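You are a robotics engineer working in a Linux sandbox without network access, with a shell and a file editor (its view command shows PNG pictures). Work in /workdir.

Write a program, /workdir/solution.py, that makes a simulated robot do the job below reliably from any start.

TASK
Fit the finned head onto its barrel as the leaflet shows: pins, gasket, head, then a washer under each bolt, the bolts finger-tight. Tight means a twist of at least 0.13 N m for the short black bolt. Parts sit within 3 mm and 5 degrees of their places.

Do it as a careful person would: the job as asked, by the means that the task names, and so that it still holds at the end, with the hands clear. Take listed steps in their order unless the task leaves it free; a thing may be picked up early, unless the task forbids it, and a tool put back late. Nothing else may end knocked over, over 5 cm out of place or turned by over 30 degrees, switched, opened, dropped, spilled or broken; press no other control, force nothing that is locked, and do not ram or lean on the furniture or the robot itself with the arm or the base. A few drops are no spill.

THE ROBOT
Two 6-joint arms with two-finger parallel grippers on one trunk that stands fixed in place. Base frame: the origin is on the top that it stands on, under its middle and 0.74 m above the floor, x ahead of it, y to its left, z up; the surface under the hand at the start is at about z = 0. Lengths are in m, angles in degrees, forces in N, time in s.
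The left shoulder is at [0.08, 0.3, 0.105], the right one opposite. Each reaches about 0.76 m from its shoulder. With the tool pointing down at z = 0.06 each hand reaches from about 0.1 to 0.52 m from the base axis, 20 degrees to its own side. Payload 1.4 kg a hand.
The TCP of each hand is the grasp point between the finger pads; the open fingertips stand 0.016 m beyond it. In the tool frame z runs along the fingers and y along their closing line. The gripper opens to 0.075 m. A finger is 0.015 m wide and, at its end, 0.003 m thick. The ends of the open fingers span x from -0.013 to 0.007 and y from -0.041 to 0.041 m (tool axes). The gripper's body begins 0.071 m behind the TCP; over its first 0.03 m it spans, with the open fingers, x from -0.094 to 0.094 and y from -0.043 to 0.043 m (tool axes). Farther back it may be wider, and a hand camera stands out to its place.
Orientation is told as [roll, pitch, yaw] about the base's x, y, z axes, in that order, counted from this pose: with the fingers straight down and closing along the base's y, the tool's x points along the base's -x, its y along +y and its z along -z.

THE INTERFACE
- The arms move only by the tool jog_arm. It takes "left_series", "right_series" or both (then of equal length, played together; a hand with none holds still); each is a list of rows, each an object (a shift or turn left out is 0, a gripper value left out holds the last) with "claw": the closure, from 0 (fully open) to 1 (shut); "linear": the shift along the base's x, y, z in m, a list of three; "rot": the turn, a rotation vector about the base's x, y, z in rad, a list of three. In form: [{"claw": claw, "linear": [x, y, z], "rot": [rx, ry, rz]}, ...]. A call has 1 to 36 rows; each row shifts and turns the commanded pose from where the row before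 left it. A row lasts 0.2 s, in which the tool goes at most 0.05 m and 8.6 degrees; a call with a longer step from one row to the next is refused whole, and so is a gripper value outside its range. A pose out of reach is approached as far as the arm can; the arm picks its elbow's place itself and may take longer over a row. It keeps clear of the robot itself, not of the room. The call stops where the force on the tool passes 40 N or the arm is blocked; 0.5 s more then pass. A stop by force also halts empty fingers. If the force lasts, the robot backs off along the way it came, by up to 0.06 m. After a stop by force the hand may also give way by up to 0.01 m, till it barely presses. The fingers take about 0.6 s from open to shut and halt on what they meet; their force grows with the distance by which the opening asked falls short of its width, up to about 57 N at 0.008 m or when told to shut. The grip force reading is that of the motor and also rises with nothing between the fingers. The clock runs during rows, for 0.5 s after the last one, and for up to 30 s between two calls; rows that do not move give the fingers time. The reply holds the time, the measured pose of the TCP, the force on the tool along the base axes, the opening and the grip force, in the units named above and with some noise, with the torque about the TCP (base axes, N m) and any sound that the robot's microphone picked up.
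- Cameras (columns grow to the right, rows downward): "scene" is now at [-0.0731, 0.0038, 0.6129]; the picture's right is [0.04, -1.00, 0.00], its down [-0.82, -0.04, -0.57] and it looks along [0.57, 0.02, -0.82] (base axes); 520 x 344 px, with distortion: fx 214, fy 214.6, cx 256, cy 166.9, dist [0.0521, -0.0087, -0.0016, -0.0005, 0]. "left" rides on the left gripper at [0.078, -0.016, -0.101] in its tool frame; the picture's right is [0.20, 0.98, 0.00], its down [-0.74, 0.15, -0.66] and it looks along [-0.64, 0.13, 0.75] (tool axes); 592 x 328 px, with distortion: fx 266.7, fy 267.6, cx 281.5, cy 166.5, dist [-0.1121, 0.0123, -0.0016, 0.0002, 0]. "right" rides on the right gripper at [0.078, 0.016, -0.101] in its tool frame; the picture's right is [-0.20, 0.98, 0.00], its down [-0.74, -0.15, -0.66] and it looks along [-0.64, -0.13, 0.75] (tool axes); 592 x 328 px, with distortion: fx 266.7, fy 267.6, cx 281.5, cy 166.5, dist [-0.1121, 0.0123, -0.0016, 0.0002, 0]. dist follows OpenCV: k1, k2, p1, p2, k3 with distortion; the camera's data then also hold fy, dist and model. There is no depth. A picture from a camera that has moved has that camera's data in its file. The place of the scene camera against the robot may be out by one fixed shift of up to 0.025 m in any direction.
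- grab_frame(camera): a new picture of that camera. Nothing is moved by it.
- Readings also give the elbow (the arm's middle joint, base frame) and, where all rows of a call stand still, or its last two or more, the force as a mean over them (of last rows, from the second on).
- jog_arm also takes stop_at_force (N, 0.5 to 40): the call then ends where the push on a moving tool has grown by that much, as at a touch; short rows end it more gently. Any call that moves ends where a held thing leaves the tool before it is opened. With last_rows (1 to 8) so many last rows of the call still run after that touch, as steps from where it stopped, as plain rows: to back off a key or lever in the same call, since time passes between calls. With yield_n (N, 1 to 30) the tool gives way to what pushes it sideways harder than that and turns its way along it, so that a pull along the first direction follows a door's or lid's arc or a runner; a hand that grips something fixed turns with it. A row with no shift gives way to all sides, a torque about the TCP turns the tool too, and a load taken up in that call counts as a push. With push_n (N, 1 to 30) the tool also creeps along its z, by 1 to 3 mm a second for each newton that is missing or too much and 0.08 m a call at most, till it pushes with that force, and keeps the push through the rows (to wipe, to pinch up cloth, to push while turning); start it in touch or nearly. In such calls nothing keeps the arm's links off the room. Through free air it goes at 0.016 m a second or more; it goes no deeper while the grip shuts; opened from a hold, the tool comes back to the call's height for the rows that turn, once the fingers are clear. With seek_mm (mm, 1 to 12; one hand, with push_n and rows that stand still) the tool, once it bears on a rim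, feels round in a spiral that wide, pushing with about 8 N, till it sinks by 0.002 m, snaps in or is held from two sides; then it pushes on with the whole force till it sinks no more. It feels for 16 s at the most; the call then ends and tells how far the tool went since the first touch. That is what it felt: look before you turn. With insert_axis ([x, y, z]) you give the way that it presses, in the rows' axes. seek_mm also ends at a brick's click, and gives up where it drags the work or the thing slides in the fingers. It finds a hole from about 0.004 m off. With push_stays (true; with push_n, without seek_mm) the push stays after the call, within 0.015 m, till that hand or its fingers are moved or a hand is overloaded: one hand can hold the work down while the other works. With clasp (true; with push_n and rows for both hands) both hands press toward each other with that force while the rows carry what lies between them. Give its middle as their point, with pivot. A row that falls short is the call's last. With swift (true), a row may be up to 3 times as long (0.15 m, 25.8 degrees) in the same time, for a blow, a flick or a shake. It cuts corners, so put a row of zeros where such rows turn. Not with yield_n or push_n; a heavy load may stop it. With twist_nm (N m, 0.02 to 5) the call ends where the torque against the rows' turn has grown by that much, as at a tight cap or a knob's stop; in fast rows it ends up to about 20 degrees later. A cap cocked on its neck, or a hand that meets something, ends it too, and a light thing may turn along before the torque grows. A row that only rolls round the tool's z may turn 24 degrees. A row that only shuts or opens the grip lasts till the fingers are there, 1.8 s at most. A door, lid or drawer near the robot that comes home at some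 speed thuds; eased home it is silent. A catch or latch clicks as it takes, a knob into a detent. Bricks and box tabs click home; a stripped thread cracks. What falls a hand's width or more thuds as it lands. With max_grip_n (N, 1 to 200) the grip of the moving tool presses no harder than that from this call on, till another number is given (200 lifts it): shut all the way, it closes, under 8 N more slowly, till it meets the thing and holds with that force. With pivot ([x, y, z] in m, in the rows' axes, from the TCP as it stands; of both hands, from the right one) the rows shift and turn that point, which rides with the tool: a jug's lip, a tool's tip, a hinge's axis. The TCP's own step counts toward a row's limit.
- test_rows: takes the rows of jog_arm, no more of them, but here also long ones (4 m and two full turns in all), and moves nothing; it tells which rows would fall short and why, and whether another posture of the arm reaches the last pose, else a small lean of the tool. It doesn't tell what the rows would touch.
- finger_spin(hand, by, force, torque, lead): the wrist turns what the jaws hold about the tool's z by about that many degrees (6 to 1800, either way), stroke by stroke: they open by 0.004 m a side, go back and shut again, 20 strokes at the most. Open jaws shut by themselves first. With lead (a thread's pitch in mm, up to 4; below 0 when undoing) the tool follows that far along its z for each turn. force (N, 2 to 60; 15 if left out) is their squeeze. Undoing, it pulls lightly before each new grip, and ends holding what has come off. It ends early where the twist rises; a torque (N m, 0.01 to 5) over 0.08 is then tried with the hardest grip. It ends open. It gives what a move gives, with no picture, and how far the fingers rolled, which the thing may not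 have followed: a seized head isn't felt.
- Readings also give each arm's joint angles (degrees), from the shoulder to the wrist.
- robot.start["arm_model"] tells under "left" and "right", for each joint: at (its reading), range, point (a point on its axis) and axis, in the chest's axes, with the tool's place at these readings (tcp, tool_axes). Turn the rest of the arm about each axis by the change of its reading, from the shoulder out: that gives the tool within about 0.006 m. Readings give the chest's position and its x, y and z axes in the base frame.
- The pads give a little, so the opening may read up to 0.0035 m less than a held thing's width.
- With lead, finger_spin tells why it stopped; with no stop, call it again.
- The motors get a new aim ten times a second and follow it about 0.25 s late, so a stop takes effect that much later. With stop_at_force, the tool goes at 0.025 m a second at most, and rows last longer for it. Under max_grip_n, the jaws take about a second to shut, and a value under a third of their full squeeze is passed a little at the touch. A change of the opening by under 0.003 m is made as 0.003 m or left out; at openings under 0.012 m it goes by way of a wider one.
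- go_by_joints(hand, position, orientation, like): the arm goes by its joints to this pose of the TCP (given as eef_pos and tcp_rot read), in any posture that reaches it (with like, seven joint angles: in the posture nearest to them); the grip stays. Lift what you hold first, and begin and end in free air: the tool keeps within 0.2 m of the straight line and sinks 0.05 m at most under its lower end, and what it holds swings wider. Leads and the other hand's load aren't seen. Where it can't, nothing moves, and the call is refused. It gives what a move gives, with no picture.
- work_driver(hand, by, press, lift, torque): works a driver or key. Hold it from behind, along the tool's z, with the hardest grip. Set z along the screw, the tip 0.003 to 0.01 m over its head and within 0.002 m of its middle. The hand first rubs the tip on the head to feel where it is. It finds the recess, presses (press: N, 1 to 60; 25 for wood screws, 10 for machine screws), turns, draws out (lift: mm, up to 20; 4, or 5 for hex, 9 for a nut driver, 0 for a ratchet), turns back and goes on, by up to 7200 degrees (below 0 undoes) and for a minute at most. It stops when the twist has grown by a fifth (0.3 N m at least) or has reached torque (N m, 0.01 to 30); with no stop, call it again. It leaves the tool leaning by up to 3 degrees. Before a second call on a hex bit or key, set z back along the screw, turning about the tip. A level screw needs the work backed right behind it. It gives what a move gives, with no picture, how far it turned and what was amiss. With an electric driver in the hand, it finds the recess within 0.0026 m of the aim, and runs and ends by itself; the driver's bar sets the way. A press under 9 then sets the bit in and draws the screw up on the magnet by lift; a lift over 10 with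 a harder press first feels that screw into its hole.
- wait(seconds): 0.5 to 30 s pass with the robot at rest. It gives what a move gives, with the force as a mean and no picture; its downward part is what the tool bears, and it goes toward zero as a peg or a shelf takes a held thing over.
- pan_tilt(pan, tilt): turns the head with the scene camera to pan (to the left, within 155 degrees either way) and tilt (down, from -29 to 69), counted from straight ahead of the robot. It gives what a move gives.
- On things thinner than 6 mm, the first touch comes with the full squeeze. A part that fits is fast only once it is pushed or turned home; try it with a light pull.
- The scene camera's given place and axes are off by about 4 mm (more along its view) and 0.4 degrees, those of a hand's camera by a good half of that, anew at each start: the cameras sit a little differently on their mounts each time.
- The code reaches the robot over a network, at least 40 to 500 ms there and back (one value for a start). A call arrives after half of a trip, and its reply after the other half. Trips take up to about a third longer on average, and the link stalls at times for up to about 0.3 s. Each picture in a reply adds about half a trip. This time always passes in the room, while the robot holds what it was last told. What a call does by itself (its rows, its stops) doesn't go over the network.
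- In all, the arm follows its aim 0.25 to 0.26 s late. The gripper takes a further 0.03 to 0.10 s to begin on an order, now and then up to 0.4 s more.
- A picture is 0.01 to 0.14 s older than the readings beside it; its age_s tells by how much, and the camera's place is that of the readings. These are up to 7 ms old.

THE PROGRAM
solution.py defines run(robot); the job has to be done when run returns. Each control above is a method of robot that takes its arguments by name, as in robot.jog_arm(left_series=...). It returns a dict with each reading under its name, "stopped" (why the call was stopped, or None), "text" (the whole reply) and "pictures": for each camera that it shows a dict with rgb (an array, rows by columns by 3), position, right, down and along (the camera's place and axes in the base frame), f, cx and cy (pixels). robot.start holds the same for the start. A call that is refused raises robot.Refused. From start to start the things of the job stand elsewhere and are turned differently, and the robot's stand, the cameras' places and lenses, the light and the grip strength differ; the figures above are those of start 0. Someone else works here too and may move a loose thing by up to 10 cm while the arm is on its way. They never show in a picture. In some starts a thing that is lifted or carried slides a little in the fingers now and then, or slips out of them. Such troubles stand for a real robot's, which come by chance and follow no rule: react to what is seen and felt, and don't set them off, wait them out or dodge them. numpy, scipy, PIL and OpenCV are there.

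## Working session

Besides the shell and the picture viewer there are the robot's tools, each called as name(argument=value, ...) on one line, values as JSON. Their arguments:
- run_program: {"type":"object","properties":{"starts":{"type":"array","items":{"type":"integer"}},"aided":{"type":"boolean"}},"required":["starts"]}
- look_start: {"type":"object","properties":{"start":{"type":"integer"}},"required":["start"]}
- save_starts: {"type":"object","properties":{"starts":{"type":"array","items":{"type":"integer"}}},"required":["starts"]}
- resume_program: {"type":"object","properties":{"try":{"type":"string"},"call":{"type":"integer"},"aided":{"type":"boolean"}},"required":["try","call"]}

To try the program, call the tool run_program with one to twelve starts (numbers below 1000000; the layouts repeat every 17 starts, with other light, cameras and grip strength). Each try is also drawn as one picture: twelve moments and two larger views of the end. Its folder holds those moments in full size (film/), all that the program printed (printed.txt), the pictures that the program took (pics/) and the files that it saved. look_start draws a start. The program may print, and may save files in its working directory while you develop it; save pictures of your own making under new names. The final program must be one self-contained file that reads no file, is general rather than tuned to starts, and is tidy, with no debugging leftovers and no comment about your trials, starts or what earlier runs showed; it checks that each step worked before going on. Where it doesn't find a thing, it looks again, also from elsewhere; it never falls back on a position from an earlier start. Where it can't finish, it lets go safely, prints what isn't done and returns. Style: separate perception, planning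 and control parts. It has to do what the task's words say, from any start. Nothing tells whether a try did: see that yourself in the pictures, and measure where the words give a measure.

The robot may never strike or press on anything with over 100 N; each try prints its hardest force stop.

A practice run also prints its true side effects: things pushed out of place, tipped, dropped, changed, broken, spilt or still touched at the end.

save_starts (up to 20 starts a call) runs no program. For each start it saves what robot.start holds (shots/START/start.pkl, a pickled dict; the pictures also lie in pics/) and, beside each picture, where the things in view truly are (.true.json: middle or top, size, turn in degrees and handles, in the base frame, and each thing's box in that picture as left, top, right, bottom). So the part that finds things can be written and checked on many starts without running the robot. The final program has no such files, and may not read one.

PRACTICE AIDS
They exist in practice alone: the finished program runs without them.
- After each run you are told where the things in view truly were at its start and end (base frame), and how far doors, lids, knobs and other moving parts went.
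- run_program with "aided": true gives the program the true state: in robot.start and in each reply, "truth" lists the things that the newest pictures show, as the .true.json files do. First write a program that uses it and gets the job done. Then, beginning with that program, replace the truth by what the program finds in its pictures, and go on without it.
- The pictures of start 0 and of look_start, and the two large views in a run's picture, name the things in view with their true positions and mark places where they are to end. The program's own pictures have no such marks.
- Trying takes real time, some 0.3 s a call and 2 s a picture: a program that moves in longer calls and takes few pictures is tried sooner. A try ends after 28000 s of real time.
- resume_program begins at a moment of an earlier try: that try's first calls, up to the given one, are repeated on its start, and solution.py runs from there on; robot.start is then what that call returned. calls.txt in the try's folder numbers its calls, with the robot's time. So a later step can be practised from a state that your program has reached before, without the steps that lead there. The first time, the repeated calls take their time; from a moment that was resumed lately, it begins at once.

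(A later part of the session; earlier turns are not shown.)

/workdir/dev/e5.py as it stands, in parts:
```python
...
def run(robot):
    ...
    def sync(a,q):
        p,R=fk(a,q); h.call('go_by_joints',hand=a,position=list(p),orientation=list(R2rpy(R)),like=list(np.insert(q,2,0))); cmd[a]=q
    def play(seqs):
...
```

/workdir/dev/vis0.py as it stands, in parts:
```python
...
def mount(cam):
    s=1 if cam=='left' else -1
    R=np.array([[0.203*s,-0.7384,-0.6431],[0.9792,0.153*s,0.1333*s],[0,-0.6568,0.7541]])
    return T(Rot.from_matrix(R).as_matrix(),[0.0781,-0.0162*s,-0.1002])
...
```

```bash
mkdir -p /workdir/dev/m; cd /workdir/dev/m
cat > a_geom.py <<'E'
"""Fits the finned head onto its barrel: pins, gasket, head, washers, bolts.

Lengths are in metres and angles in degrees. Poses are 4 x 4 matrices.
"""
import itertools

import cv2
import numpy as np
from numpy.linalg import inv, norm
from scipy import ndimage
from scipy.spatial.transform import Rotation

MM = 0.001
DEG = np.pi / 180
X, Y, Z = np.eye(3)


class Trouble(Exception):
    """A step did not work out."""


# ---------------------------------------------------------------- geometry

def frame(rot=None, pos=(0, 0, 0)):
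    pose = np.eye(4)
    if rot is not None:
        pose[:3, :3] = rot
    pose[:3, 3] = pos
    return pose


def shift(x=0.0, y=0.0, z=0.0):
    return frame(None, (x, y, z))


def turn(axis, angle):
    """Rotation about the x, y or z axis (0, 1, 2)."""
    i, j = (axis + 1) % 3, (axis + 2) % 3
    pose = np.eye(4)
    pose[i, i] = pose[j, j] = np.cos(angle * DEG)
    pose[j, i] = np.sin(angle * DEG)
    pose[i, j] = -pose[j, i]
    return pose


def upright(x, y, z, yaw=0.0):
    return shift(x, y, z) @ turn(2, yaw)


def yaw_of(pose):
    return np.arctan2(pose[1, 0], pose[0, 0]) / DEG


def wrap(angle, period=360.0):
    return (angle + period / 2) % period - period / 2


def unit(v):
    return v / np.maximum(norm(v, axis=-1, keepdims=True), 1e-12)


def angle_between(a, b):
    return np.arccos(np.clip(unit(a) @ unit(b), -1, 1)) / DEG


def place(pose, points):
    return np.asarray(points) @ pose[:3, :3].T + pose[:3, 3]


def twist(v):
    """Pose from a shift and a rotation vector."""
    return frame(cv2.Rodrigues(np.array(v[3:], float))[0], v[:3])


def untwist(pose):
    return np.r_[pose[:3, 3], Rotation.from_matrix(pose[:3, :3]).as_rotvec()]


def adjoint(pose):
    rot = pose[:3, :3]
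    out = np.zeros((6, 6))
    out[:3, :3] = out[3:, 3:] = rot
    out[:3, 3:] = np.cross(pose[:3, 3], rot.T).T
    return out


def gap(start, goal):
    """Shift and rotation vector, in base axes, that lead from one pose to another."""
    return np.r_[goal[:3, 3] - start[:3, 3],
                 Rotation.from_matrix(goal[:3, :3] @ start[:3, :3].T).as_rotvec()]


def turned_about(pose, point, rotvec):
    return shift(*point) @ twist(np.r_[0, 0, 0, rotvec]) @ shift(*-np.asarray(point)) @ pose


def aligning(a, b):
    """Rotation vector of the shortest turn from direction a to direction b."""
    return unit(np.cross(a, b)) * angle_between(a, b) * DEG


def spread(mm, deg):
    """Six standard deviations from three in millimetres and three in degrees."""
    return np.r_[np.broadcast_to(mm, 3) * MM, np.broadcast_to(deg, 3) * DEG]
E
cat > c_kin.py <<'E'


# ---------------------------------------------------------------- kinematics

FINGERS_DOWN = turn(1, 180)
LOWER = np.array([-148, -88, 2, -88, 2, -118.0])
UPPER = np.array([173, 118, 175, 88, 178, 118.0])
UPPER_ARM, FOREARM, WRIST = (0, 0, 0.264), (-0.06, 0, 0.245), (0, 0, -0.0743)
HAND = (-0.044, 0, -0.1658)

# How the true arm differs from its readings: link, axis of the twist, mean, deviation.
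# Link 6 is the mount of the hand's camera.
FLAWS = [(0, 0, 8, 14), (0, 1, 0, 5), (0, 2, -1.5, 3), (0, 3, 0, 0.2), (0, 4, -1.05, 0.4),
         (0, 5, 0, 1.0), (1, 4, 0.2, 0.5), (1, 5, -0.1, 0.4), (2, 2, 0, 0.5), (2, 3, 0.1, 0.2),
         (2, 4, 0.9, 1.2), (3, 4, 0, 1.8), (4, 3, 0, 1.5), (4, 4, 1.2, 2.0), (5, 4, 0, 0.15),
         (5, 5, 0, 2.3), (6, 0, 0, 1.8), (6, 1, 0, 1.5), (6, 2, 0, 3), (6, 3, 0, 0.15),
         (6, 4, 0, 0.15), (6, 5, 0, 0.15)]
FLAW_LINK, FLAW_AXIS = np.array(FLAWS)[:, :2].astype(int).T
FLAW_MEAN, FLAW_SPREAD = np.array(FLAWS)[:, 2:].T * np.where(FLAW_AXIS < 3, MM, DEG)
BACKLASH = np.array([0.13, 0, 0, 0.03, 0.03, 0.05])


def tool_pose(point, heading, tilt):
    """Hand at a point, its fingers tilted from straight down towards a heading."""
    return upright(*point, heading) @ turn(1, -tilt) @ FINGERS_DOWN


class Kinematics:
    """One arm: where its joint readings say that the hand is, and where it truly is."""

    def __init__(self, side):
        self.sign = s = 1 if side == "left" else -1
        self.base = np.array([0.06, 0.3 * s, 0.0])
        axes = [[0.203 * s, -0.7384, -0.6431], [0.9792, 0.153 * s, 0.1333 * s], [0, -0.6568, 0.7541]]
        self.nominal_mount = frame(Rotation.from_matrix(axes).as_matrix(), (0.0781, -0.0162 * s, -0.1002))
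        self.set_flaws(FLAW_MEAN)

    def set_flaws(self, flaws):
        self.flaws = flaws.copy()
        twists = np.zeros((7, 6))
        twists[FLAW_LINK, FLAW_AXIS] = flaws
        self.bends = [twist(v) for v in twists]
        self.mount = self.nominal_mount @ self.bends[6]

    def links(self, q, bends=(np.eye(4),) * 6):
        """Frames at the six joints, and last the hand's."""
        s = self.sign
        steps = (turn(2, -s * q[0]) @ shift(0.02, 0, 0.105), turn(1, q[1]) @ shift(*UPPER_ARM),
                 turn(1, q[2]) @ shift(*FOREARM), turn(1, q[3] - 180) @ shift(*WRIST),
                 turn(0, s * (q[4] - 90)), turn(2, s * q[5]) @ shift(*HAND) @ FINGERS_DOWN)
        pose, frames = shift(*self.base), []
        for bend, step in zip(bends, steps):
            frames.append(pose @ bend)
            pose = frames[-1] @ step
        return frames + [pose]

    def nominal(self, q):
        return self.links(q)[-1]

    def slopes(self, q):
        """Shift and turn of the hand for one degree at each joint."""
        frames = self.links(q)
        s, tcp = self.sign, frames[-1][:3, 3]
        axes = [f[:3, k] * w for f, k, w in zip(frames, (2, 1, 1, 1, 0, 2), (-s, 1, 1, 1, s, s))]
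        return np.array([np.r_[np.cross(a, tcp - f[:3, 3]), a] for a, f in zip(axes, frames)]).T * DEG

    def sag(self, q):
        """How far the hand's weight turns each joint beyond its reading."""
        pitch, yaw = (q[1] + q[2] + q[3] - 180) * DEG, (q[4] - 90) * DEG
        frames = self.links(q)
        weight = place(frames[-1], (-0.04, 0, -0.12))
        lever = [np.cross(weight - frames[i][:3, 3], -Z) @ frames[i][:3, k] for i, k in ((1, 1), (3, 1), (4, 0))]
        lever[2] *= self.sign
        return np.array([0, 0.65 * lever[0], 0, 0.6 * lever[1] + 0.18 * np.tanh(lever[1] / 0.01),
                         0.2 * np.tanh(lever[2] / 0.01) + 0.13 * np.sin(2 * yaw), 0])

    def true_links(self, q):
        return self.links(q + self.sag(q), self.bends)

    def true(self, q):
        return self.true_links(q)[-1]

    def solve_nominal(self, pose):
        s = self.sign
        rot = (pose @ FINGERS_DOWN)[:3, :3]
        wrist = pose[:3, 3] - rot @ HAND - self.base - 0.105 * Z
        azimuth = np.arctan2(wrist[1], wrist[0]) / DEG
        local = turn(2, -azimuth)[:3, :3] @ rot
        roll = -np.arcsin(np.clip(local[1, 2], -1, 1)) / DEG
        pitch = np.arctan2(local[0, 2], local[2, 2])
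        spin = np.arctan2(local[1, 0], local[1, 1]) / DEG
        r = np.hypot(wrist[0], wrist[1]) - 0.02 - WRIST[2] * np.sin(pitch)
        z = wrist[2] - WRIST[2] * np.cos(pitch)
        a, b = norm(UPPER_ARM), norm(FOREARM)
        cosine = (r * r + z * z - a * a - b * b) / (2 * a * b)
        if abs(cosine) > 0.97:
            return None
        bend = np.arccos(cosine)
        q2 = (np.arctan2(r, z) - np.arctan2(b * np.sin(bend), a + b * cosine)) / DEG
        q3 = (bend + np.arctan2(-FOREARM[0], FOREARM[2])) / DEG
        return np.array([-s * azimuth, q2, q3, pitch / DEG + 180 - q2 - q3, 90 + s * roll, s * spin])

    def solve(self, pose, margin=2.5, rounds=3):
        """Joint readings at which the hand truly has this pose, or None."""
        q = self.solve_nominal(pose)
        for _ in range(rounds):
            if q is None or (q < LOWER - 15).any() or (q > UPPER + 15).any():
                return None
            q = self.solve_nominal(self.nominal(q) @ inv(self.true(q)) @ pose)
        if q is None or (q < LOWER + margin).any() or (q > UPPER - margin).any():
            return None
        return q
E
cat > d_vision.py <<'E'


# ---------------------------------------------------------------- perception: pictures and edges

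class Picture:
    """A camera's picture. Its pose is the camera's in the frame that things are sought in."""

    def __init__(self, data):
        self.rgb = np.ascontiguousarray(data["rgb"])
        self.smooth = cv2.GaussianBlur(self.rgb.astype(np.float32), (0, 0), 0.7)
        self.lens = np.array([[data["f"], 0, data["cx"]], [0, data["fy"], data["cy"]], [0, 0, 1]])
        self.dist = np.array(data["dist"], float)
        axes = np.array([data["right"], data["down"], data["along"]]).T
        self.pose = frame(Rotation.from_matrix(axes).as_matrix(), data["position"])
        self.height, self.width = self.rgb.shape[:2]
        self.hidden = np.zeros((self.height, self.width), bool)

    def project(self, local):
        """Pixels of points given in the camera's frame."""
        depth = np.maximum(local[..., 2], 0.5 * np.hypot(local[..., 0], local[..., 1]) + 1e-6)
        x, y = local[..., 0] / depth, local[..., 1] / depth
        k1, k2, p1, p2, k3 = self.dist
        r = x * x + y * y
        gain = 1 + r * (k1 + r * (k2 + r * k3))
        u = x * gain + 2 * p1 * x * y + p2 * (r + 2 * x * x)
        v = y * gain + p1 * (r + 2 * y * y) + 2 * p2 * x * y
        return np.stack([u * self.lens[0, 0] + self.lens[0, 2], v * self.lens[1, 1] + self.lens[1, 2]], -1)

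    def pixels(self, points):
        return self.project(place(inv(self.pose), points))

    def local_rays(self, pixels):
        flat = cv2.undistortPointsIter(np.asarray(pixels, float).reshape(-1, 1, 2), self.lens, self.dist,
                                       None, None, (cv2.TERM_CRITERIA_COUNT, 30, 0)).reshape(-1, 2)
        return unit(np.c_[flat, np.ones(len(flat))])

    def on_level(self, pixels, z):
        """Where the rays of these pixels meet a level plane."""
        rays = self.local_rays(pixels) @ self.pose[:3, :3].T
        return self.pose[:3, 3] + rays * ((z - self.pose[2, 3]) / np.minimum(rays[:, 2:], -1e-3))

    def shows(self, pixels):
        u, v = np.moveaxis(np.rint(pixels).astype(int), -1, 0)
        inside = (u > 2) & (u < self.width - 3) & (v > 2) & (v < self.height - 3)
        return inside & ~self.hidden[np.clip(v, 0, self.height - 1), np.clip(u, 0, self.width - 1)]

    def sample(self, pixels, image=None):
        u, v = np.moveaxis(np.asarray(pixels, np.float32), -1, 0)
        return cv2.remap(self.smooth if image is None else image, np.atleast_2d(u), np.atleast_2d(v),
                         cv2.INTER_CUBIC, borderMode=cv2.BORDER_REPLICATE)

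    def cover(self, hulls, grow=3):
        """Mask of the convex bodies given by their corners."""
        mask = np.zeros(self.hidden.shape, np.uint8)
        for corners in hulls:
            cv2.fillConvexPoly(mask, cv2.convexHull(np.rint(self.pixels(corners)).astype(np.int32)), 1)
        return cv2.dilate(mask, np.ones((2 * grow + 1,) * 2, np.uint8)) > 0


# An outline is an array of edge samples: place, direction, and whether the side to the left of
# that direction is darker (-1), brighter (1) or either (0).

def arc(x, y, z, radius, count, shade=0, start=0.0, sweep=360.0):
    a = (start + (np.arange(count) + 0.5) * sweep / count) * DEG
    zero = np.zeros(count)
    return np.c_[x + radius * np.cos(a), y + radius * np.sin(a), zero + z, -np.sin(a), np.cos(a), zero, zero + shade]


def segment(a, b, count, shade=0):
    a, b = np.array(a, float), np.array(b, float)
    steps = (np.arange(count) + 1) / (count + 1)
    return np.c_[a + np.outer(steps, b - a), np.tile(unit(b - a), (count, 1)), np.full(count, shade)]


def rounded_box(half_x, half_y, radius, z, shade=0):
    parts = []
    for k in range(4):
        a, b = (half_x, half_y) if k % 2 == 0 else (half_y, half_x)
        side = np.vstack([segment((a, radius - b, z), (a, b - radius, z), 26, shade),
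                          arc(a - radius, b - radius, z, radius, 6, shade, 0, 90)])
        parts.append(carried(turn(2, 90 * k), side))
    return np.vstack(parts)


def carried(pose, outline):
    return np.c_[place(pose, outline[:, :3]), outline[:, 3:6] @ pose[:3, :3].T, outline[:, 6]]


def edge_pixels(picture, local, outline):
    """Pixels and normals of an outline that has the given pose in the camera's frame."""
    pixels = picture.project(place(local, outline[:, :3]))
    along = unit(picture.project(place(local, outline[:, :3] + 1e-4 * outline[:, 3:6])) - pixels)
    return pixels, np.c_[along[:, 1], -along[:, 0]]


def nearest_edges(picture, local, outline, reach):
    """For each sample the edge nearest to it in the picture: pixel, normal and weight."""
    pixels, normals = edge_pixels(picture, local, outline)
    steps = np.arange(-reach - 1, reach + 1.01, 0.5)
    profile = picture.sample(pixels[:, None] + steps[None, :, None] * normals[:, None])
    change = profile[:, 2:] - profile[:, :-2]
    strength = np.where(outline[:, 6:] * change.sum(2) < 0, 0, norm(change, axis=2) / 1.73)
    steps, middle = steps[2:-2], strength[:, 1:-1]
    peak = (middle >= strength[:, 2:]) & (middle >= strength[:, :-2])
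    merit = np.where(peak, middle * np.exp(-0.5 * (steps / (0.7 * reach)) ** 2), 0)
    rows, best = np.arange(len(outline)), merit.argmax(1)
    a, b, c = (strength[rows, best + k] for k in range(3))
    offset = steps[best] + 0.25 * (a - c) / np.minimum(a - 2 * b + c, -1e-6)
    shown = picture.shows(pixels)
    weight = np.where(shown & (merit.max(1) > 2.5), np.minimum(b / 12, 1), 0)
    return pixels + offset[:, None] * normals, normals, weight, shown


class Fit:
    """A pose fitted to edges, the share of the visible outline that agrees, and its sharpness."""

    def __init__(self, pose, score, shown, information):
        self.pose, self.score, self.shown, self.information = pose, score, shown, information


def track(pictures, pose, shape, leeway, reaches=(6, 5, 4, 3, 2, 2), centre=None):
    """Draws a shape onto the edges in the pictures, within a leeway about its own axes.

    A shape is a function that gives the outline seen from a point in the thing's own frame.
    """
    centre = pose if centre is None else centre
    firmness = np.diag(1 / leeway ** 2)
    for reach in reaches:
        found = []
        for picture in pictures:
            outline = shape(place(inv(pose), picture.pose[:3, 3]))
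            found.append((picture, outline[:, :3], *nearest_edges(picture, inv(picture.pose) @ pose, outline, reach)))
        weight = np.concatenate([f[4] for f in found])
        for _ in range(2):
            misses, slopes = zip(*[edge_misses(f[0], pose, *f[1:4]) for f in found])
            misses, slopes = np.concatenate(misses), np.vstack(slopes)
            weighted = slopes.T * (weight / (1 + (misses / (0.25 * reach)) ** 2))
            step = -np.linalg.solve(weighted @ slopes + firmness,
                                    weighted @ misses + firmness @ untwist(inv(centre) @ pose))
            pose = pose @ twist(step)
    shown = np.concatenate([f[5] for f in found])
    agree = (weight > 0) & (np.abs(misses + slopes @ step) < 0.8)
    return Fit(pose, agree.sum() / max(shown.sum(), 1), shown.mean(), weighted @ slopes)


def edge_misses(picture, pose, points, targets, normals):
    """Distances in pixels from the edges, and how they change with a twist of the pose."""
    local = inv(picture.pose) @ pose
    seen = place(local, points)
    pixels = picture.project(seen)
    pull = np.stack([((picture.project(seen + 1e-6 * axis) - pixels) * normals).sum(1) * 1e6
                     for axis in local[:3, :3].T], 1)
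    return ((pixels - targets) * normals).sum(1), np.c_[pull, np.cross(points, pull)]


def edge_directions(picture):
    """Eight maps of how surely an edge of each direction passes near a pixel."""
    if not hasattr(picture, "directions"):
        image = cv2.GaussianBlur(picture.smooth, (0, 0), 0.7)
        gx, gy = cv2.Sobel(image, cv2.CV_32F, 1, 0) / 8, cv2.Sobel(image, cv2.CV_32F, 0, 1) / 8
        a, b = (gx * gx - gy * gy).mean(2), (2 * gx * gy).mean(2)
        maps = [np.maximum((a * np.cos(k * np.pi / 4) + b * np.sin(k * np.pi / 4)) / (np.hypot(a, b) + 9), 0) ** 2
                for k in range(8)]
        picture.directions = np.array([cv2.GaussianBlur(cv2.dilate(m, np.ones((3, 3))), (0, 0), 1.2) for m in maps],
                                      np.float32)
    return np.where(picture.hidden, np.float32(0.3), picture.directions)


def search(picture, poses, shape, reach):
    """Slides each pose's outline over the picture; gives the best places, best first."""
    border, half = 60, reach // 2
    maps = np.pad(edge_directions(picture), ((0, 0),) + ((2 * half + border,) * 2,) * 2,
                  constant_values=0.3)[:, ::2, ::2]
    found = []
    for pose in poses:
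        local = inv(picture.pose) @ pose
        outline = shape(inv(local)[:3, 3])
        pixels, normals = edge_pixels(picture, local, outline)
        bins = np.rint(np.arctan2(normals[:, 1], normals[:, 0]) / (np.pi / 8)).astype(int) % 8
        corners = np.rint((pixels + border) / 2).astype(int)
        inside = ((corners >= 0) & (corners < np.array(maps.shape[:0:-1]) - 2 * half - 1)).all(1)
        votes = np.full((2 * half + 1,) * 2, 0.3 * (~inside).sum(), np.float32)
        for k, (j, i) in zip(bins[inside], corners[inside]):
            votes += maps[k, i:i + 2 * half + 1, j:j + 2 * half + 1]
        i, j = np.unravel_index(votes.argmax(), votes.shape)
        middle = pixels.mean(0)
        rays = picture.local_rays([middle, middle + 2 * np.array([j - half, i - half])])
        found.append((votes.max() / len(outline), picture.pose @ twist(np.r_[0, 0, 0, aligning(*rays)]) @ local))
    return [pose for _, pose in sorted(found, key=lambda f: -f[0])]


def locate(picture, poses, shape, reach=48, tries=4):
    """Finds a large part that lies near one of these poses, free in all six directions."""
    eye, guesses = picture.pose[:3, 3], []
    for pose, roll, scale in itertools.product(poses, (-4, 0, 4), (-0.08, 0, 0.08)):
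        sight = pose[:3, 3] - eye
        guesses.append(shift(*sight * scale) @ turned_about(pose, eye, unit(sight) * roll * DEG))
    fits = [track([picture], pose, shape, spread(10, 3)) for pose in search(picture, guesses, shape, reach)[:tries]]
    return max(fits, key=lambda fit: fit.score * min(fit.shown, 0.6))
E
cat > b_parts.py <<'E'


# ---------------------------------------------------------------- perception: the parts

# The barrel's and the gasket's frames lie in their top faces, the head's in its bottom face.
# Their fronts point along -y.
BOARD_Z, DECK_Z, GASKET_Z = 0.008, 0.090, 0.024
GASKET_THICKNESS, BOSS_HEIGHT, HEAD_HEIGHT = 0.002, 0.0295, 0.055
BOLT_HOLES = np.array([(0.038, 0.034), (-0.038, 0.034), (-0.038, -0.034), (0.038, -0.034)])
PIN_HOLES = np.array([(0.043, -0.008), (-0.043, -0.008)])


def plate_outline(bolt_hole, pin_hole, bore, shade):
    return np.vstack([arc(x, y, 0, bolt_hole, 20, shade) for x, y in BOLT_HOLES]
                     + [arc(x, y, 0, pin_hole, 20, shade) for x, y in PIN_HOLES]
                     + [arc(0, 0, 0, bore, 60), rounded_box(0.056, 0.052, 0.012, 0)])


DECK_OUTLINE = plate_outline(0.0052, 0.00506, 0.026, -1)
GASKET_OUTLINE = plate_outline(0.0056, 0.00525, 0.02675, 0)
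HEAD_OUTLINE = np.vstack([arc(x, y, BOSS_HEIGHT, radius, count, shade) for x, y in BOLT_HOLES
                          for radius, count, shade in ((0.0135, 30, 0), (0.006, 20, -1))]
                         + [arc(0, 0, HEAD_HEIGHT, 0.0104, 30)])
SHAPES = {"barrel": lambda eye: DECK_OUTLINE, "gasket": lambda eye: GASKET_OUTLINE,
          "head": lambda eye: HEAD_OUTLINE}

# One finger, in the tool's frame with its pad at y = 0: its outline and its two convex pieces.
FINGER_EDGE = np.array([(-47.8, 1.1, -38.5), (-4.0, -1.5, 10.3), (6.9, -0.8, 12.7), (8.2, 1.4, 12.1),
                        (8.2, 6.15, -14.6), (8.1, 20.9, -49.7), (3.6, 26.3, -52.7)]) * MM
FINGER_HULLS = [np.array([(7, 0, 15.5), (7, 2.7, 15.5), (-2, 0, 14.5), (-2, 2.7, 14.5), (7, 7, -11),
                          (7, 0, -11), (-24, 0, -11), (-20, 6, -11)]) * MM,
                np.array([(7, 7, -11), (7, 0, -11), (-24, 0, -11), (-20, 6, -11), (7, 25, -54), (7, 26, -63),
                          (7, 0, -63), (-55, 0, -52), (-45, 24, -52), (-55, 0, -71), (-45, 24, -71)]) * MM]


def both_fingers(points, width):
    return [(points + Y * width / 2) * (1, side, 1) for side in (1, -1)]


def finger_outline(width):
    return np.vstack([segment(a, b, count, shade) for corners, shade in zip(both_fingers(FINGER_EDGE, width), (1, -1))
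                      for a, b, count in zip(corners, corners[1:], (16, 4, 2, 10, 16, 3))])


def hand_hulls(width):
    """The convex pieces of a hand that its own camera sees, in the tool's frame."""
    rail = np.array(list(itertools.product((-0.05, 0.008), np.linspace(-0.055, 0.055, 5), (-0.061, -0.075))))
    return [piece for hull in FINGER_HULLS for piece in both_fingers(hull, width)] + [rail]
E
cat > e_calib.py <<'E'


# ---------------------------------------------------------------- perception: calibration

class Landmark:
    """A large part that lies level at a known height."""

    def __init__(self, name, pose):
        self.name, self.pose, self.first_pose = name, pose, pose
        self.leeway = np.array([0.03, 0.03, 0.0003, 0.2])


class Calibration:
    """Fits the flaws of both arms and the landmarks' places to all sightings at once."""
    FREE = [0, 1, 2, 5]

    def __init__(self, arms):
        self.arms = arms
        self.sightings = []
        self.mount_fits = []
        self.covariance = np.diag(np.tile(FLAW_SPREAD, len(arms)) ** 2)

    def see_fingers(self, kin, picture, width):
        """Finds how the camera sits on the hand from the outline of its fingers."""
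        pose, hidden = picture.pose, picture.hidden
        picture.pose, picture.hidden = np.eye(4), np.zeros_like(hidden)
        outline = finger_outline(width)
        fit = track([picture], inv(kin.mount), lambda eye: outline, spread(3, 0.12), (12, 10, 8, 6, 4, 3, 2, 2),
                    inv(kin.nominal_mount))
        picture.pose, picture.hidden = pose, hidden
        if fit.score > 0.6:
            self.mount_fits.append((kin, untwist(inv(fit.pose @ kin.nominal_mount))))
            self.adjust()
        return fit.score > 0.6

    def add(self, kin, q, landmark, picture, fit):
        noise = inv(fit.information + np.eye(6)) * 0.5 + np.diag(spread(0.35, 0.08) ** 2)
        self.sightings.append((kin, q, landmark, inv(picture.pose) @ fit.pose, np.linalg.cholesky(inv(noise)).T))
        self.adjust()

    def columns(self, kin):
        first = self.arms.index(kin) * len(FLAWS)
        return slice(first, first + len(FLAWS))

    @staticmethod
    def sensitivity(kin, q, pose):
        """The camera's pose, and how each flaw moves what it sees of a thing, in that thing's frame."""
        frames = kin.true_links(q)
        frames[-1] = frames[-1] @ kin.mount
        local = inv(pose)
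        adjoints = np.array([adjoint(local @ f) for f in frames])
        return frames[-1], -adjoints[FLAW_LINK, :, FLAW_AXIS].T

    def adjust(self, rounds=3):
        landmarks = list(dict.fromkeys(s[2] for s in self.sightings))
        flaw_count = len(self.arms) * len(FLAWS)
        for _ in range(rounds):
            leeway = np.concatenate([FLAW_SPREAD] * len(self.arms) + [m.leeway for m in landmarks])
            drift = np.concatenate([kin.flaws - FLAW_MEAN for kin in self.arms]
                                   + [untwist(inv(m.first_pose) @ m.pose)[self.FREE] for m in landmarks])
            normal, slope = np.diag(leeway ** -2), drift * leeway ** -2
            for kin in self.arms:
                fits = [v for k, v in self.mount_fits if k is kin]
                if fits:
                    index = np.arange(len(leeway))[self.columns(kin)][FLAW_LINK == 6]
                    firmness = spread(0.25, 0.1) ** -2
                    normal[index, index] += firmness
                    slope[index] += firmness * (kin.flaws[FLAW_LINK == 6] - np.median(fits, 0))
            for kin, q, landmark, seen, whiten in self.sightings:
                rows = np.zeros((6, len(leeway)))
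                camera, rows[:, self.columns(kin)] = self.sensitivity(kin, q, landmark.pose)
                rows[self.FREE, flaw_count + 4 * landmarks.index(landmark) + np.arange(4)] = 1
                misses = whiten @ untwist(inv(camera @ seen) @ landmark.pose)
                rows = whiten @ rows
                weight = 1 / np.sqrt(1 + misses @ misses / 16)
                normal += weight * rows.T @ rows
                slope += weight * rows.T @ misses
            self.covariance = inv(normal)
            step = -self.covariance @ slope
            for kin in self.arms:
                kin.set_flaws(kin.flaws + step[self.columns(kin)])
            for landmark, (x, y, z, yaw) in zip(landmarks, step[flaw_count:].reshape(-1, 4)):
                landmark.pose = landmark.pose @ upright(x, y, z, yaw / DEG)

    def gain(self, kin, q, landmark):
        """How much a look at a landmark from these joints would teach."""
        rows = self.sensitivity(kin, q, landmark.pose)[1] / spread(0.6, 0.2)[:, None]
        columns = self.columns(kin)
        known = [self.sensitivity(kin, s[1], s[2].pose)[1] for s in self.sightings if s[0] is kin and s[2] is landmark]
        if known:
            rows[self.FREE] -= (np.mean(known, 0) / spread(0.6, 0.2)[:, None])[self.FREE]
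        return np.linalg.slogdet(np.eye(6) + rows @ self.covariance[columns, columns] @ rows.T)[1]
E
cd ..; cat > t1.py <<'E'
import pickle,time
for f in 'a_geom c_kin d_vision b_parts e_calib'.split(): exec(open(f'm/{f}.py').read())
np.set_printoptions(precision=2,suppress=True,linewidth=200)
D=pickle.load(open('D2.pkl','rb'))
for run in ('005_start0','005_start7','005_start11'):
    K={s:Kinematics(s) for s in ('left','right')}; cal=Calibration(list(K.values())); LM={}
    st=pickle.load(open(f'../runs/{run}/log.pkl','rb'))[0][1]
    for s in K: print(cal.see_fingers(K[s],Picture(st['pictures'][s]),0.075),K[s].flaws[-6:]/spread(1,1))
    prev={}
    for d in D:
        if d['run']!=run: continue
        s=d['cam']; kin=K[s]; p=Picture(d['pic']); q=kin.solve_nominal(p.pose@inv(kin.nominal_mount))
        qq=q-BACKLASH*np.sign(q-prev.get(s,q)); prev[s]=q
        nm=[n for n in ('gasket','barrel','head') if n in d['name']][0]
        if nm not in LM:
            O=d['O']; z={'barrel':.09,'gasket':.024,'head':.008}[nm]; LM[nm]=Landmark(nm,upright(O[0,3],O[1,3],z,yaw_of(O)))
        p.pose=kin.true(qq)@kin.mount; p.hidden=p.cover([place(kin.true(qq),h) for h in hand_hulls(.075)])
        t=time.time(); fit=locate(p,[LM[nm].pose],SHAPES[nm]); t1=time.time()
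        e=untwist(inv(LM[nm].pose)@fit.pose)/spread(1,1); g=cal.gain(kin,qq,LM[nm])
        if fit.score>0.6: cal.add(kin,qq,LM[nm],p,fit)
        if run[-1]=='7': print(s,nm,'%.2f %.2f'%(fit.score,fit.shown),e,'gain %.1f  %.2f %.2f'%(g,t1-t,time.time()-t1))
    for s in K:
        e=np.array([untwist(inv(k.true(q)@k.mount@seen)@m.pose) for k,q,m,seen,w in cal.sightings if k is K[s]])/spread(1,1)
        print(run,s,len(e),np.sqrt((e**2).mean(0)),K[s].flaws/np.where(FLAW_AXIS<3,MM,DEG))
    for n,m in LM.items(): print(n,untwist(inv(m.first_pose)@m.pose)/spread(1,1))
E
python3 t1.py
```

```text
True [ 0.95 -1.92  3.04  0.02 -0.01 -0.05]
True [-0.92  0.44 -1.61 -0.    0.01  0.03]
005_start0 left 22 [0.4  0.44 0.29 0.27 0.17 0.14] [-1.88  2.42  2.88  0.06 -1.27  0.07  0.5  -0.25 -0.15 -0.06  1.01 -4.19  0.63  0.82  0.02  0.77  0.69 -1.85  3.09 -0.06 -0.16 -0.11]
005_start0 right 19 [0.61 0.44 0.48 0.2  0.27 0.13] [15.23 -2.56 -3.56 -0.19 -0.78 -0.55 -0.15 -0.15 -0.03 -0.05  0.72 -0.43  3.08  2.02 -0.06  1.2  -0.7   0.44 -1.63 -0.03  0.07  0.01]
barrel [-6.73  0.09 -0.06  0.    0.    0.23]
gasket [-2.96  6.65 -0.09  0.    0.    0.34]
head [-6.48 -3.08  0.13  0.    0.    0.41]
True [ 0.25  1.08  1.15 -0.01 -0.01 -0.03]
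True [-2.62  2.36  1.43  0.    0.02  0.04]
left barrel 0.84 0.95 [-1.8   5.29 -3.67  1.35  1.5   1.53] gain 30.4  0.07 0.00
left barrel 0.87 0.93 [ 1.38  0.78  0.51 -0.15 -0.34  0.3 ] gain 4.0  0.07 0.00
left barrel 0.85 0.93 [ 0.07 -0.94 -0.42 -0.61 -0.28  0.07] gain 2.4  0.06 0.00
left barrel 0.89 0.94 [ 0.73  0.39 -0.19 -0.33  0.15  0.15] gain 1.0  0.07 0.01
left barrel 0.86 0.94 [ 0.11  1.16 -1.15 -0.44  0.35 -0.15] gain 1.5  0.06 0.01
left barrel 0.87 0.97 [-1.08  0.05  0.18 -0.19  0.63 -0.28] gain 1.0  0.07 0.01
left barrel 0.82 0.99 [-0.51 -0.18  0.4  -0.42  0.03 -0.04] gain 1.2  0.06 0.01
left barrel 0.76 1.00 [-1.26 -0.01  0.09 -0.04  0.22 -0.04] gain 1.7  0.07 0.01
left barrel 0.79 0.86 [ 0.03 -0.44 -1.    1.6  -0.44  0.1 ] gain 1.6  0.07 0.01
left barrel 0.86 0.96 [-0.29 -0.23 -0.46  0.75  0.32  0.19] gain 0.9  0.07 0.01
left barrel 0.76 0.97 [ 1.92 -0.92 -0.29 -0.06 -0.02  0.14] gain 1.3  0.06 0.01
left barrel 0.81 0.94 [ 0.3   0.26  0.73  0.36 -0.23  0.41] gain 1.2  0.07 0.01
left barrel 0.88 0.98 [ 0.56 -0.08  0.27  0.4  -0.07 -0.11] gain 1.3  0.06 0.02
left barrel 0.86 0.95 [-0.15 -1.32 -1.01 -0.64  0.38  0.04] gain 1.3  0.07 0.02
left gasket 0.99 0.98 [-1.36  3.57 -0.18  0.04  0.16 -0.05] gain 15.4  0.07 0.02
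left gasket 0.95 0.96 [ 0.64 -0.03  0.39 -0.04 -0.14 -0.05] gain 1.4  0.07 0.02
left gasket 0.97 0.98 [-0.25  0.1   0.11 -0.13 -0.27  0.08] gain 0.7  0.06 0.02
left gasket 0.98 0.93 [ 0.44  1.17 -0.2   0.1   0.2  -0.08] gain 0.5  0.07 0.02
left gasket 0.97 0.98 [ 0.57 -0.41  0.18 -0.25  0.31 -0.03] gain 0.4  0.06 0.02
left gasket 0.93 0.98 [ 0.57 -0.29 -0.48 -0.2  -0.08  0.06] gain 0.6  0.07 0.02
left gasket 0.97 0.98 [ 0.68  0.33 -0.18 -0.04 -0.13 -0.07] gain 0.5  0.07 0.02
left gasket 0.93 1.00 [ 0.2   0.18 -0.28 -0.09 -0.1  -0.06] gain 0.5  0.07 0.02
right barrel 0.80 0.94 [-5.14 11.35  8.01  3.79  0.05 -4.16] gain 30.8  0.06 0.02
right barrel 0.85 0.85 [ 0.76 -0.12  0.59  0.42 -0.8  -0.42] gain 3.0  0.07 0.02
right barrel 0.88 0.93 [-0.33  1.02 -0.54  0.04 -0.2  -0.06] gain 1.5  0.06 0.02
right barrel 0.82 0.91 [-0.06  0.18  0.21  0.18 -0.16  0.02] gain 1.7  0.06 0.03
right barrel 0.89 0.85 [ 0.38  0.92 -1.27 -0.41 -0.09 -0.1 ] gain 2.2  0.07 0.03
right barrel 0.90 0.93 [-0.13  0.23 -0.39 -0.01  0.11  0.23] gain 0.6  0.07 0.03
right barrel 0.84 0.87 [ 0.47 -0.55 -0.17  0.    0.52  0.42] gain 2.0  0.06 0.03
right barrel 0.90 0.95 [ 0.96 -0.09 -0.24 -0.02  0.28  0.07] gain 1.6  0.07 0.03
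right barrel 0.87 0.85 [0.29 0.89 0.67 0.14 0.37 0.27] gain 0.8  0.06 0.03
right barrel 0.87 0.92 [-0.06  1.39  0.31 -0.07  0.32  0.5 ] gain 0.8  0.06 0.03
right barrel 0.90 0.94 [-1.18 -0.1   1.16  0.07  0.53  0.27] gain 0.9  0.07 0.03
right barrel 0.82 0.91 [-0.87 -0.54 -0.25 -0.18  0.39 -0.14] gain 1.0  0.07 0.03
right head 0.86 0.84 [ 0.6   4.12  1.4   0.3   0.13 -0.  ] gain 13.0  0.06 0.03
right head 0.86 1.00 [-0.11 -0.89 -0.33 -0.17 -0.01 -0.11] gain 0.8  0.06 0.03
right head 0.80 1.00 [-0.41  0.18 -0.41  0.18 -0.18  0.1 ] gain 0.5  0.06 0.04
right head 0.69 1.00 [-0.08 -0.79  0.28  0.02 -0.01  0.01] gain 0.5  0.06 0.04
right head 0.63 0.90 [-0.55  1.3   0.51  0.25 -0.25  0.  ] gain 1.0  0.06 0.04
right head 0.91 1.00 [-0.67  1.06  0.65  0.41  0.44  0.35] gain 0.6  0.06 0.04
right head 0.73 0.83 [-0.32 -0.93  0.08 -0.03  0.39 -0.14] gain 1.0  0.06 0.04
right head 0.66 0.90 [ 1.56 -0.89  0.23  0.05  0.22 -0.08] gain 1.5  0.06 0.04
005_start7 left 22 [0.56 0.41 0.4  0.41 0.23 0.12] [ 4.06 -1.05  0.77  0.09 -1.33 -0.3   0.38 -0.22  0.22  0.05  1.15 -1.26  0.04  0.73 -0.01 -1.59  0.04  1.3   1.28 -0.11 -0.13 -0.08]
005_start7 right 20 [0.46 0.56 0.45 0.17 0.25 0.2 ] [12.96  1.26 -4.67 -0.43 -1.26  0.19  0.21 -0.19  0.66  0.03  1.11  1.24 -1.73  2.34  0.05  4.21 -2.32  2.64  1.72  0.04  0.06 -0.01]
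barrel [-2.55 -1.44 -0.22  0.    0.   -0.29]
gasket [ 1.64  0.2  -0.    0.    0.   -0.36]
head [ 0.81  4.29  0.23  0.    0.   -0.12]
True [ 1.48  0.87  4.56  0.    0.   -0.01]
True [-2.61  0.47 -4.31 -0.    0.01  0.03]
005_start11 left 22 [0.52 0.6  0.41 0.23 0.2  0.11] [ 6.46  3.19 -2.5   0.02 -0.82  0.08 -0.23 -0.19  0.17  0.11  0.63  1.28 -0.96  0.86  0.07  1.55  1.27  1.14  4.89 -0.   -0.02  0.02]
005_start11 right 13 [0.54 0.43 0.52 0.2  0.29 0.13] [13.4  -3.04 -3.28 -0.02 -0.74 -0.23 -0.3  -0.11  0.14  0.4   1.7   1.44 -0.82  2.8  -0.04 -2.23 -2.61  0.56 -4.41 -0.03  0.08  0.09]
barrel [ 5.04  4.42 -0.16  0.    0.    0.11]
gasket [ 0.89 -6.26  0.05  0.    0.   -0.74]
head [ 5.3  -6.7   0.13  0.    0.   -0.39]
```

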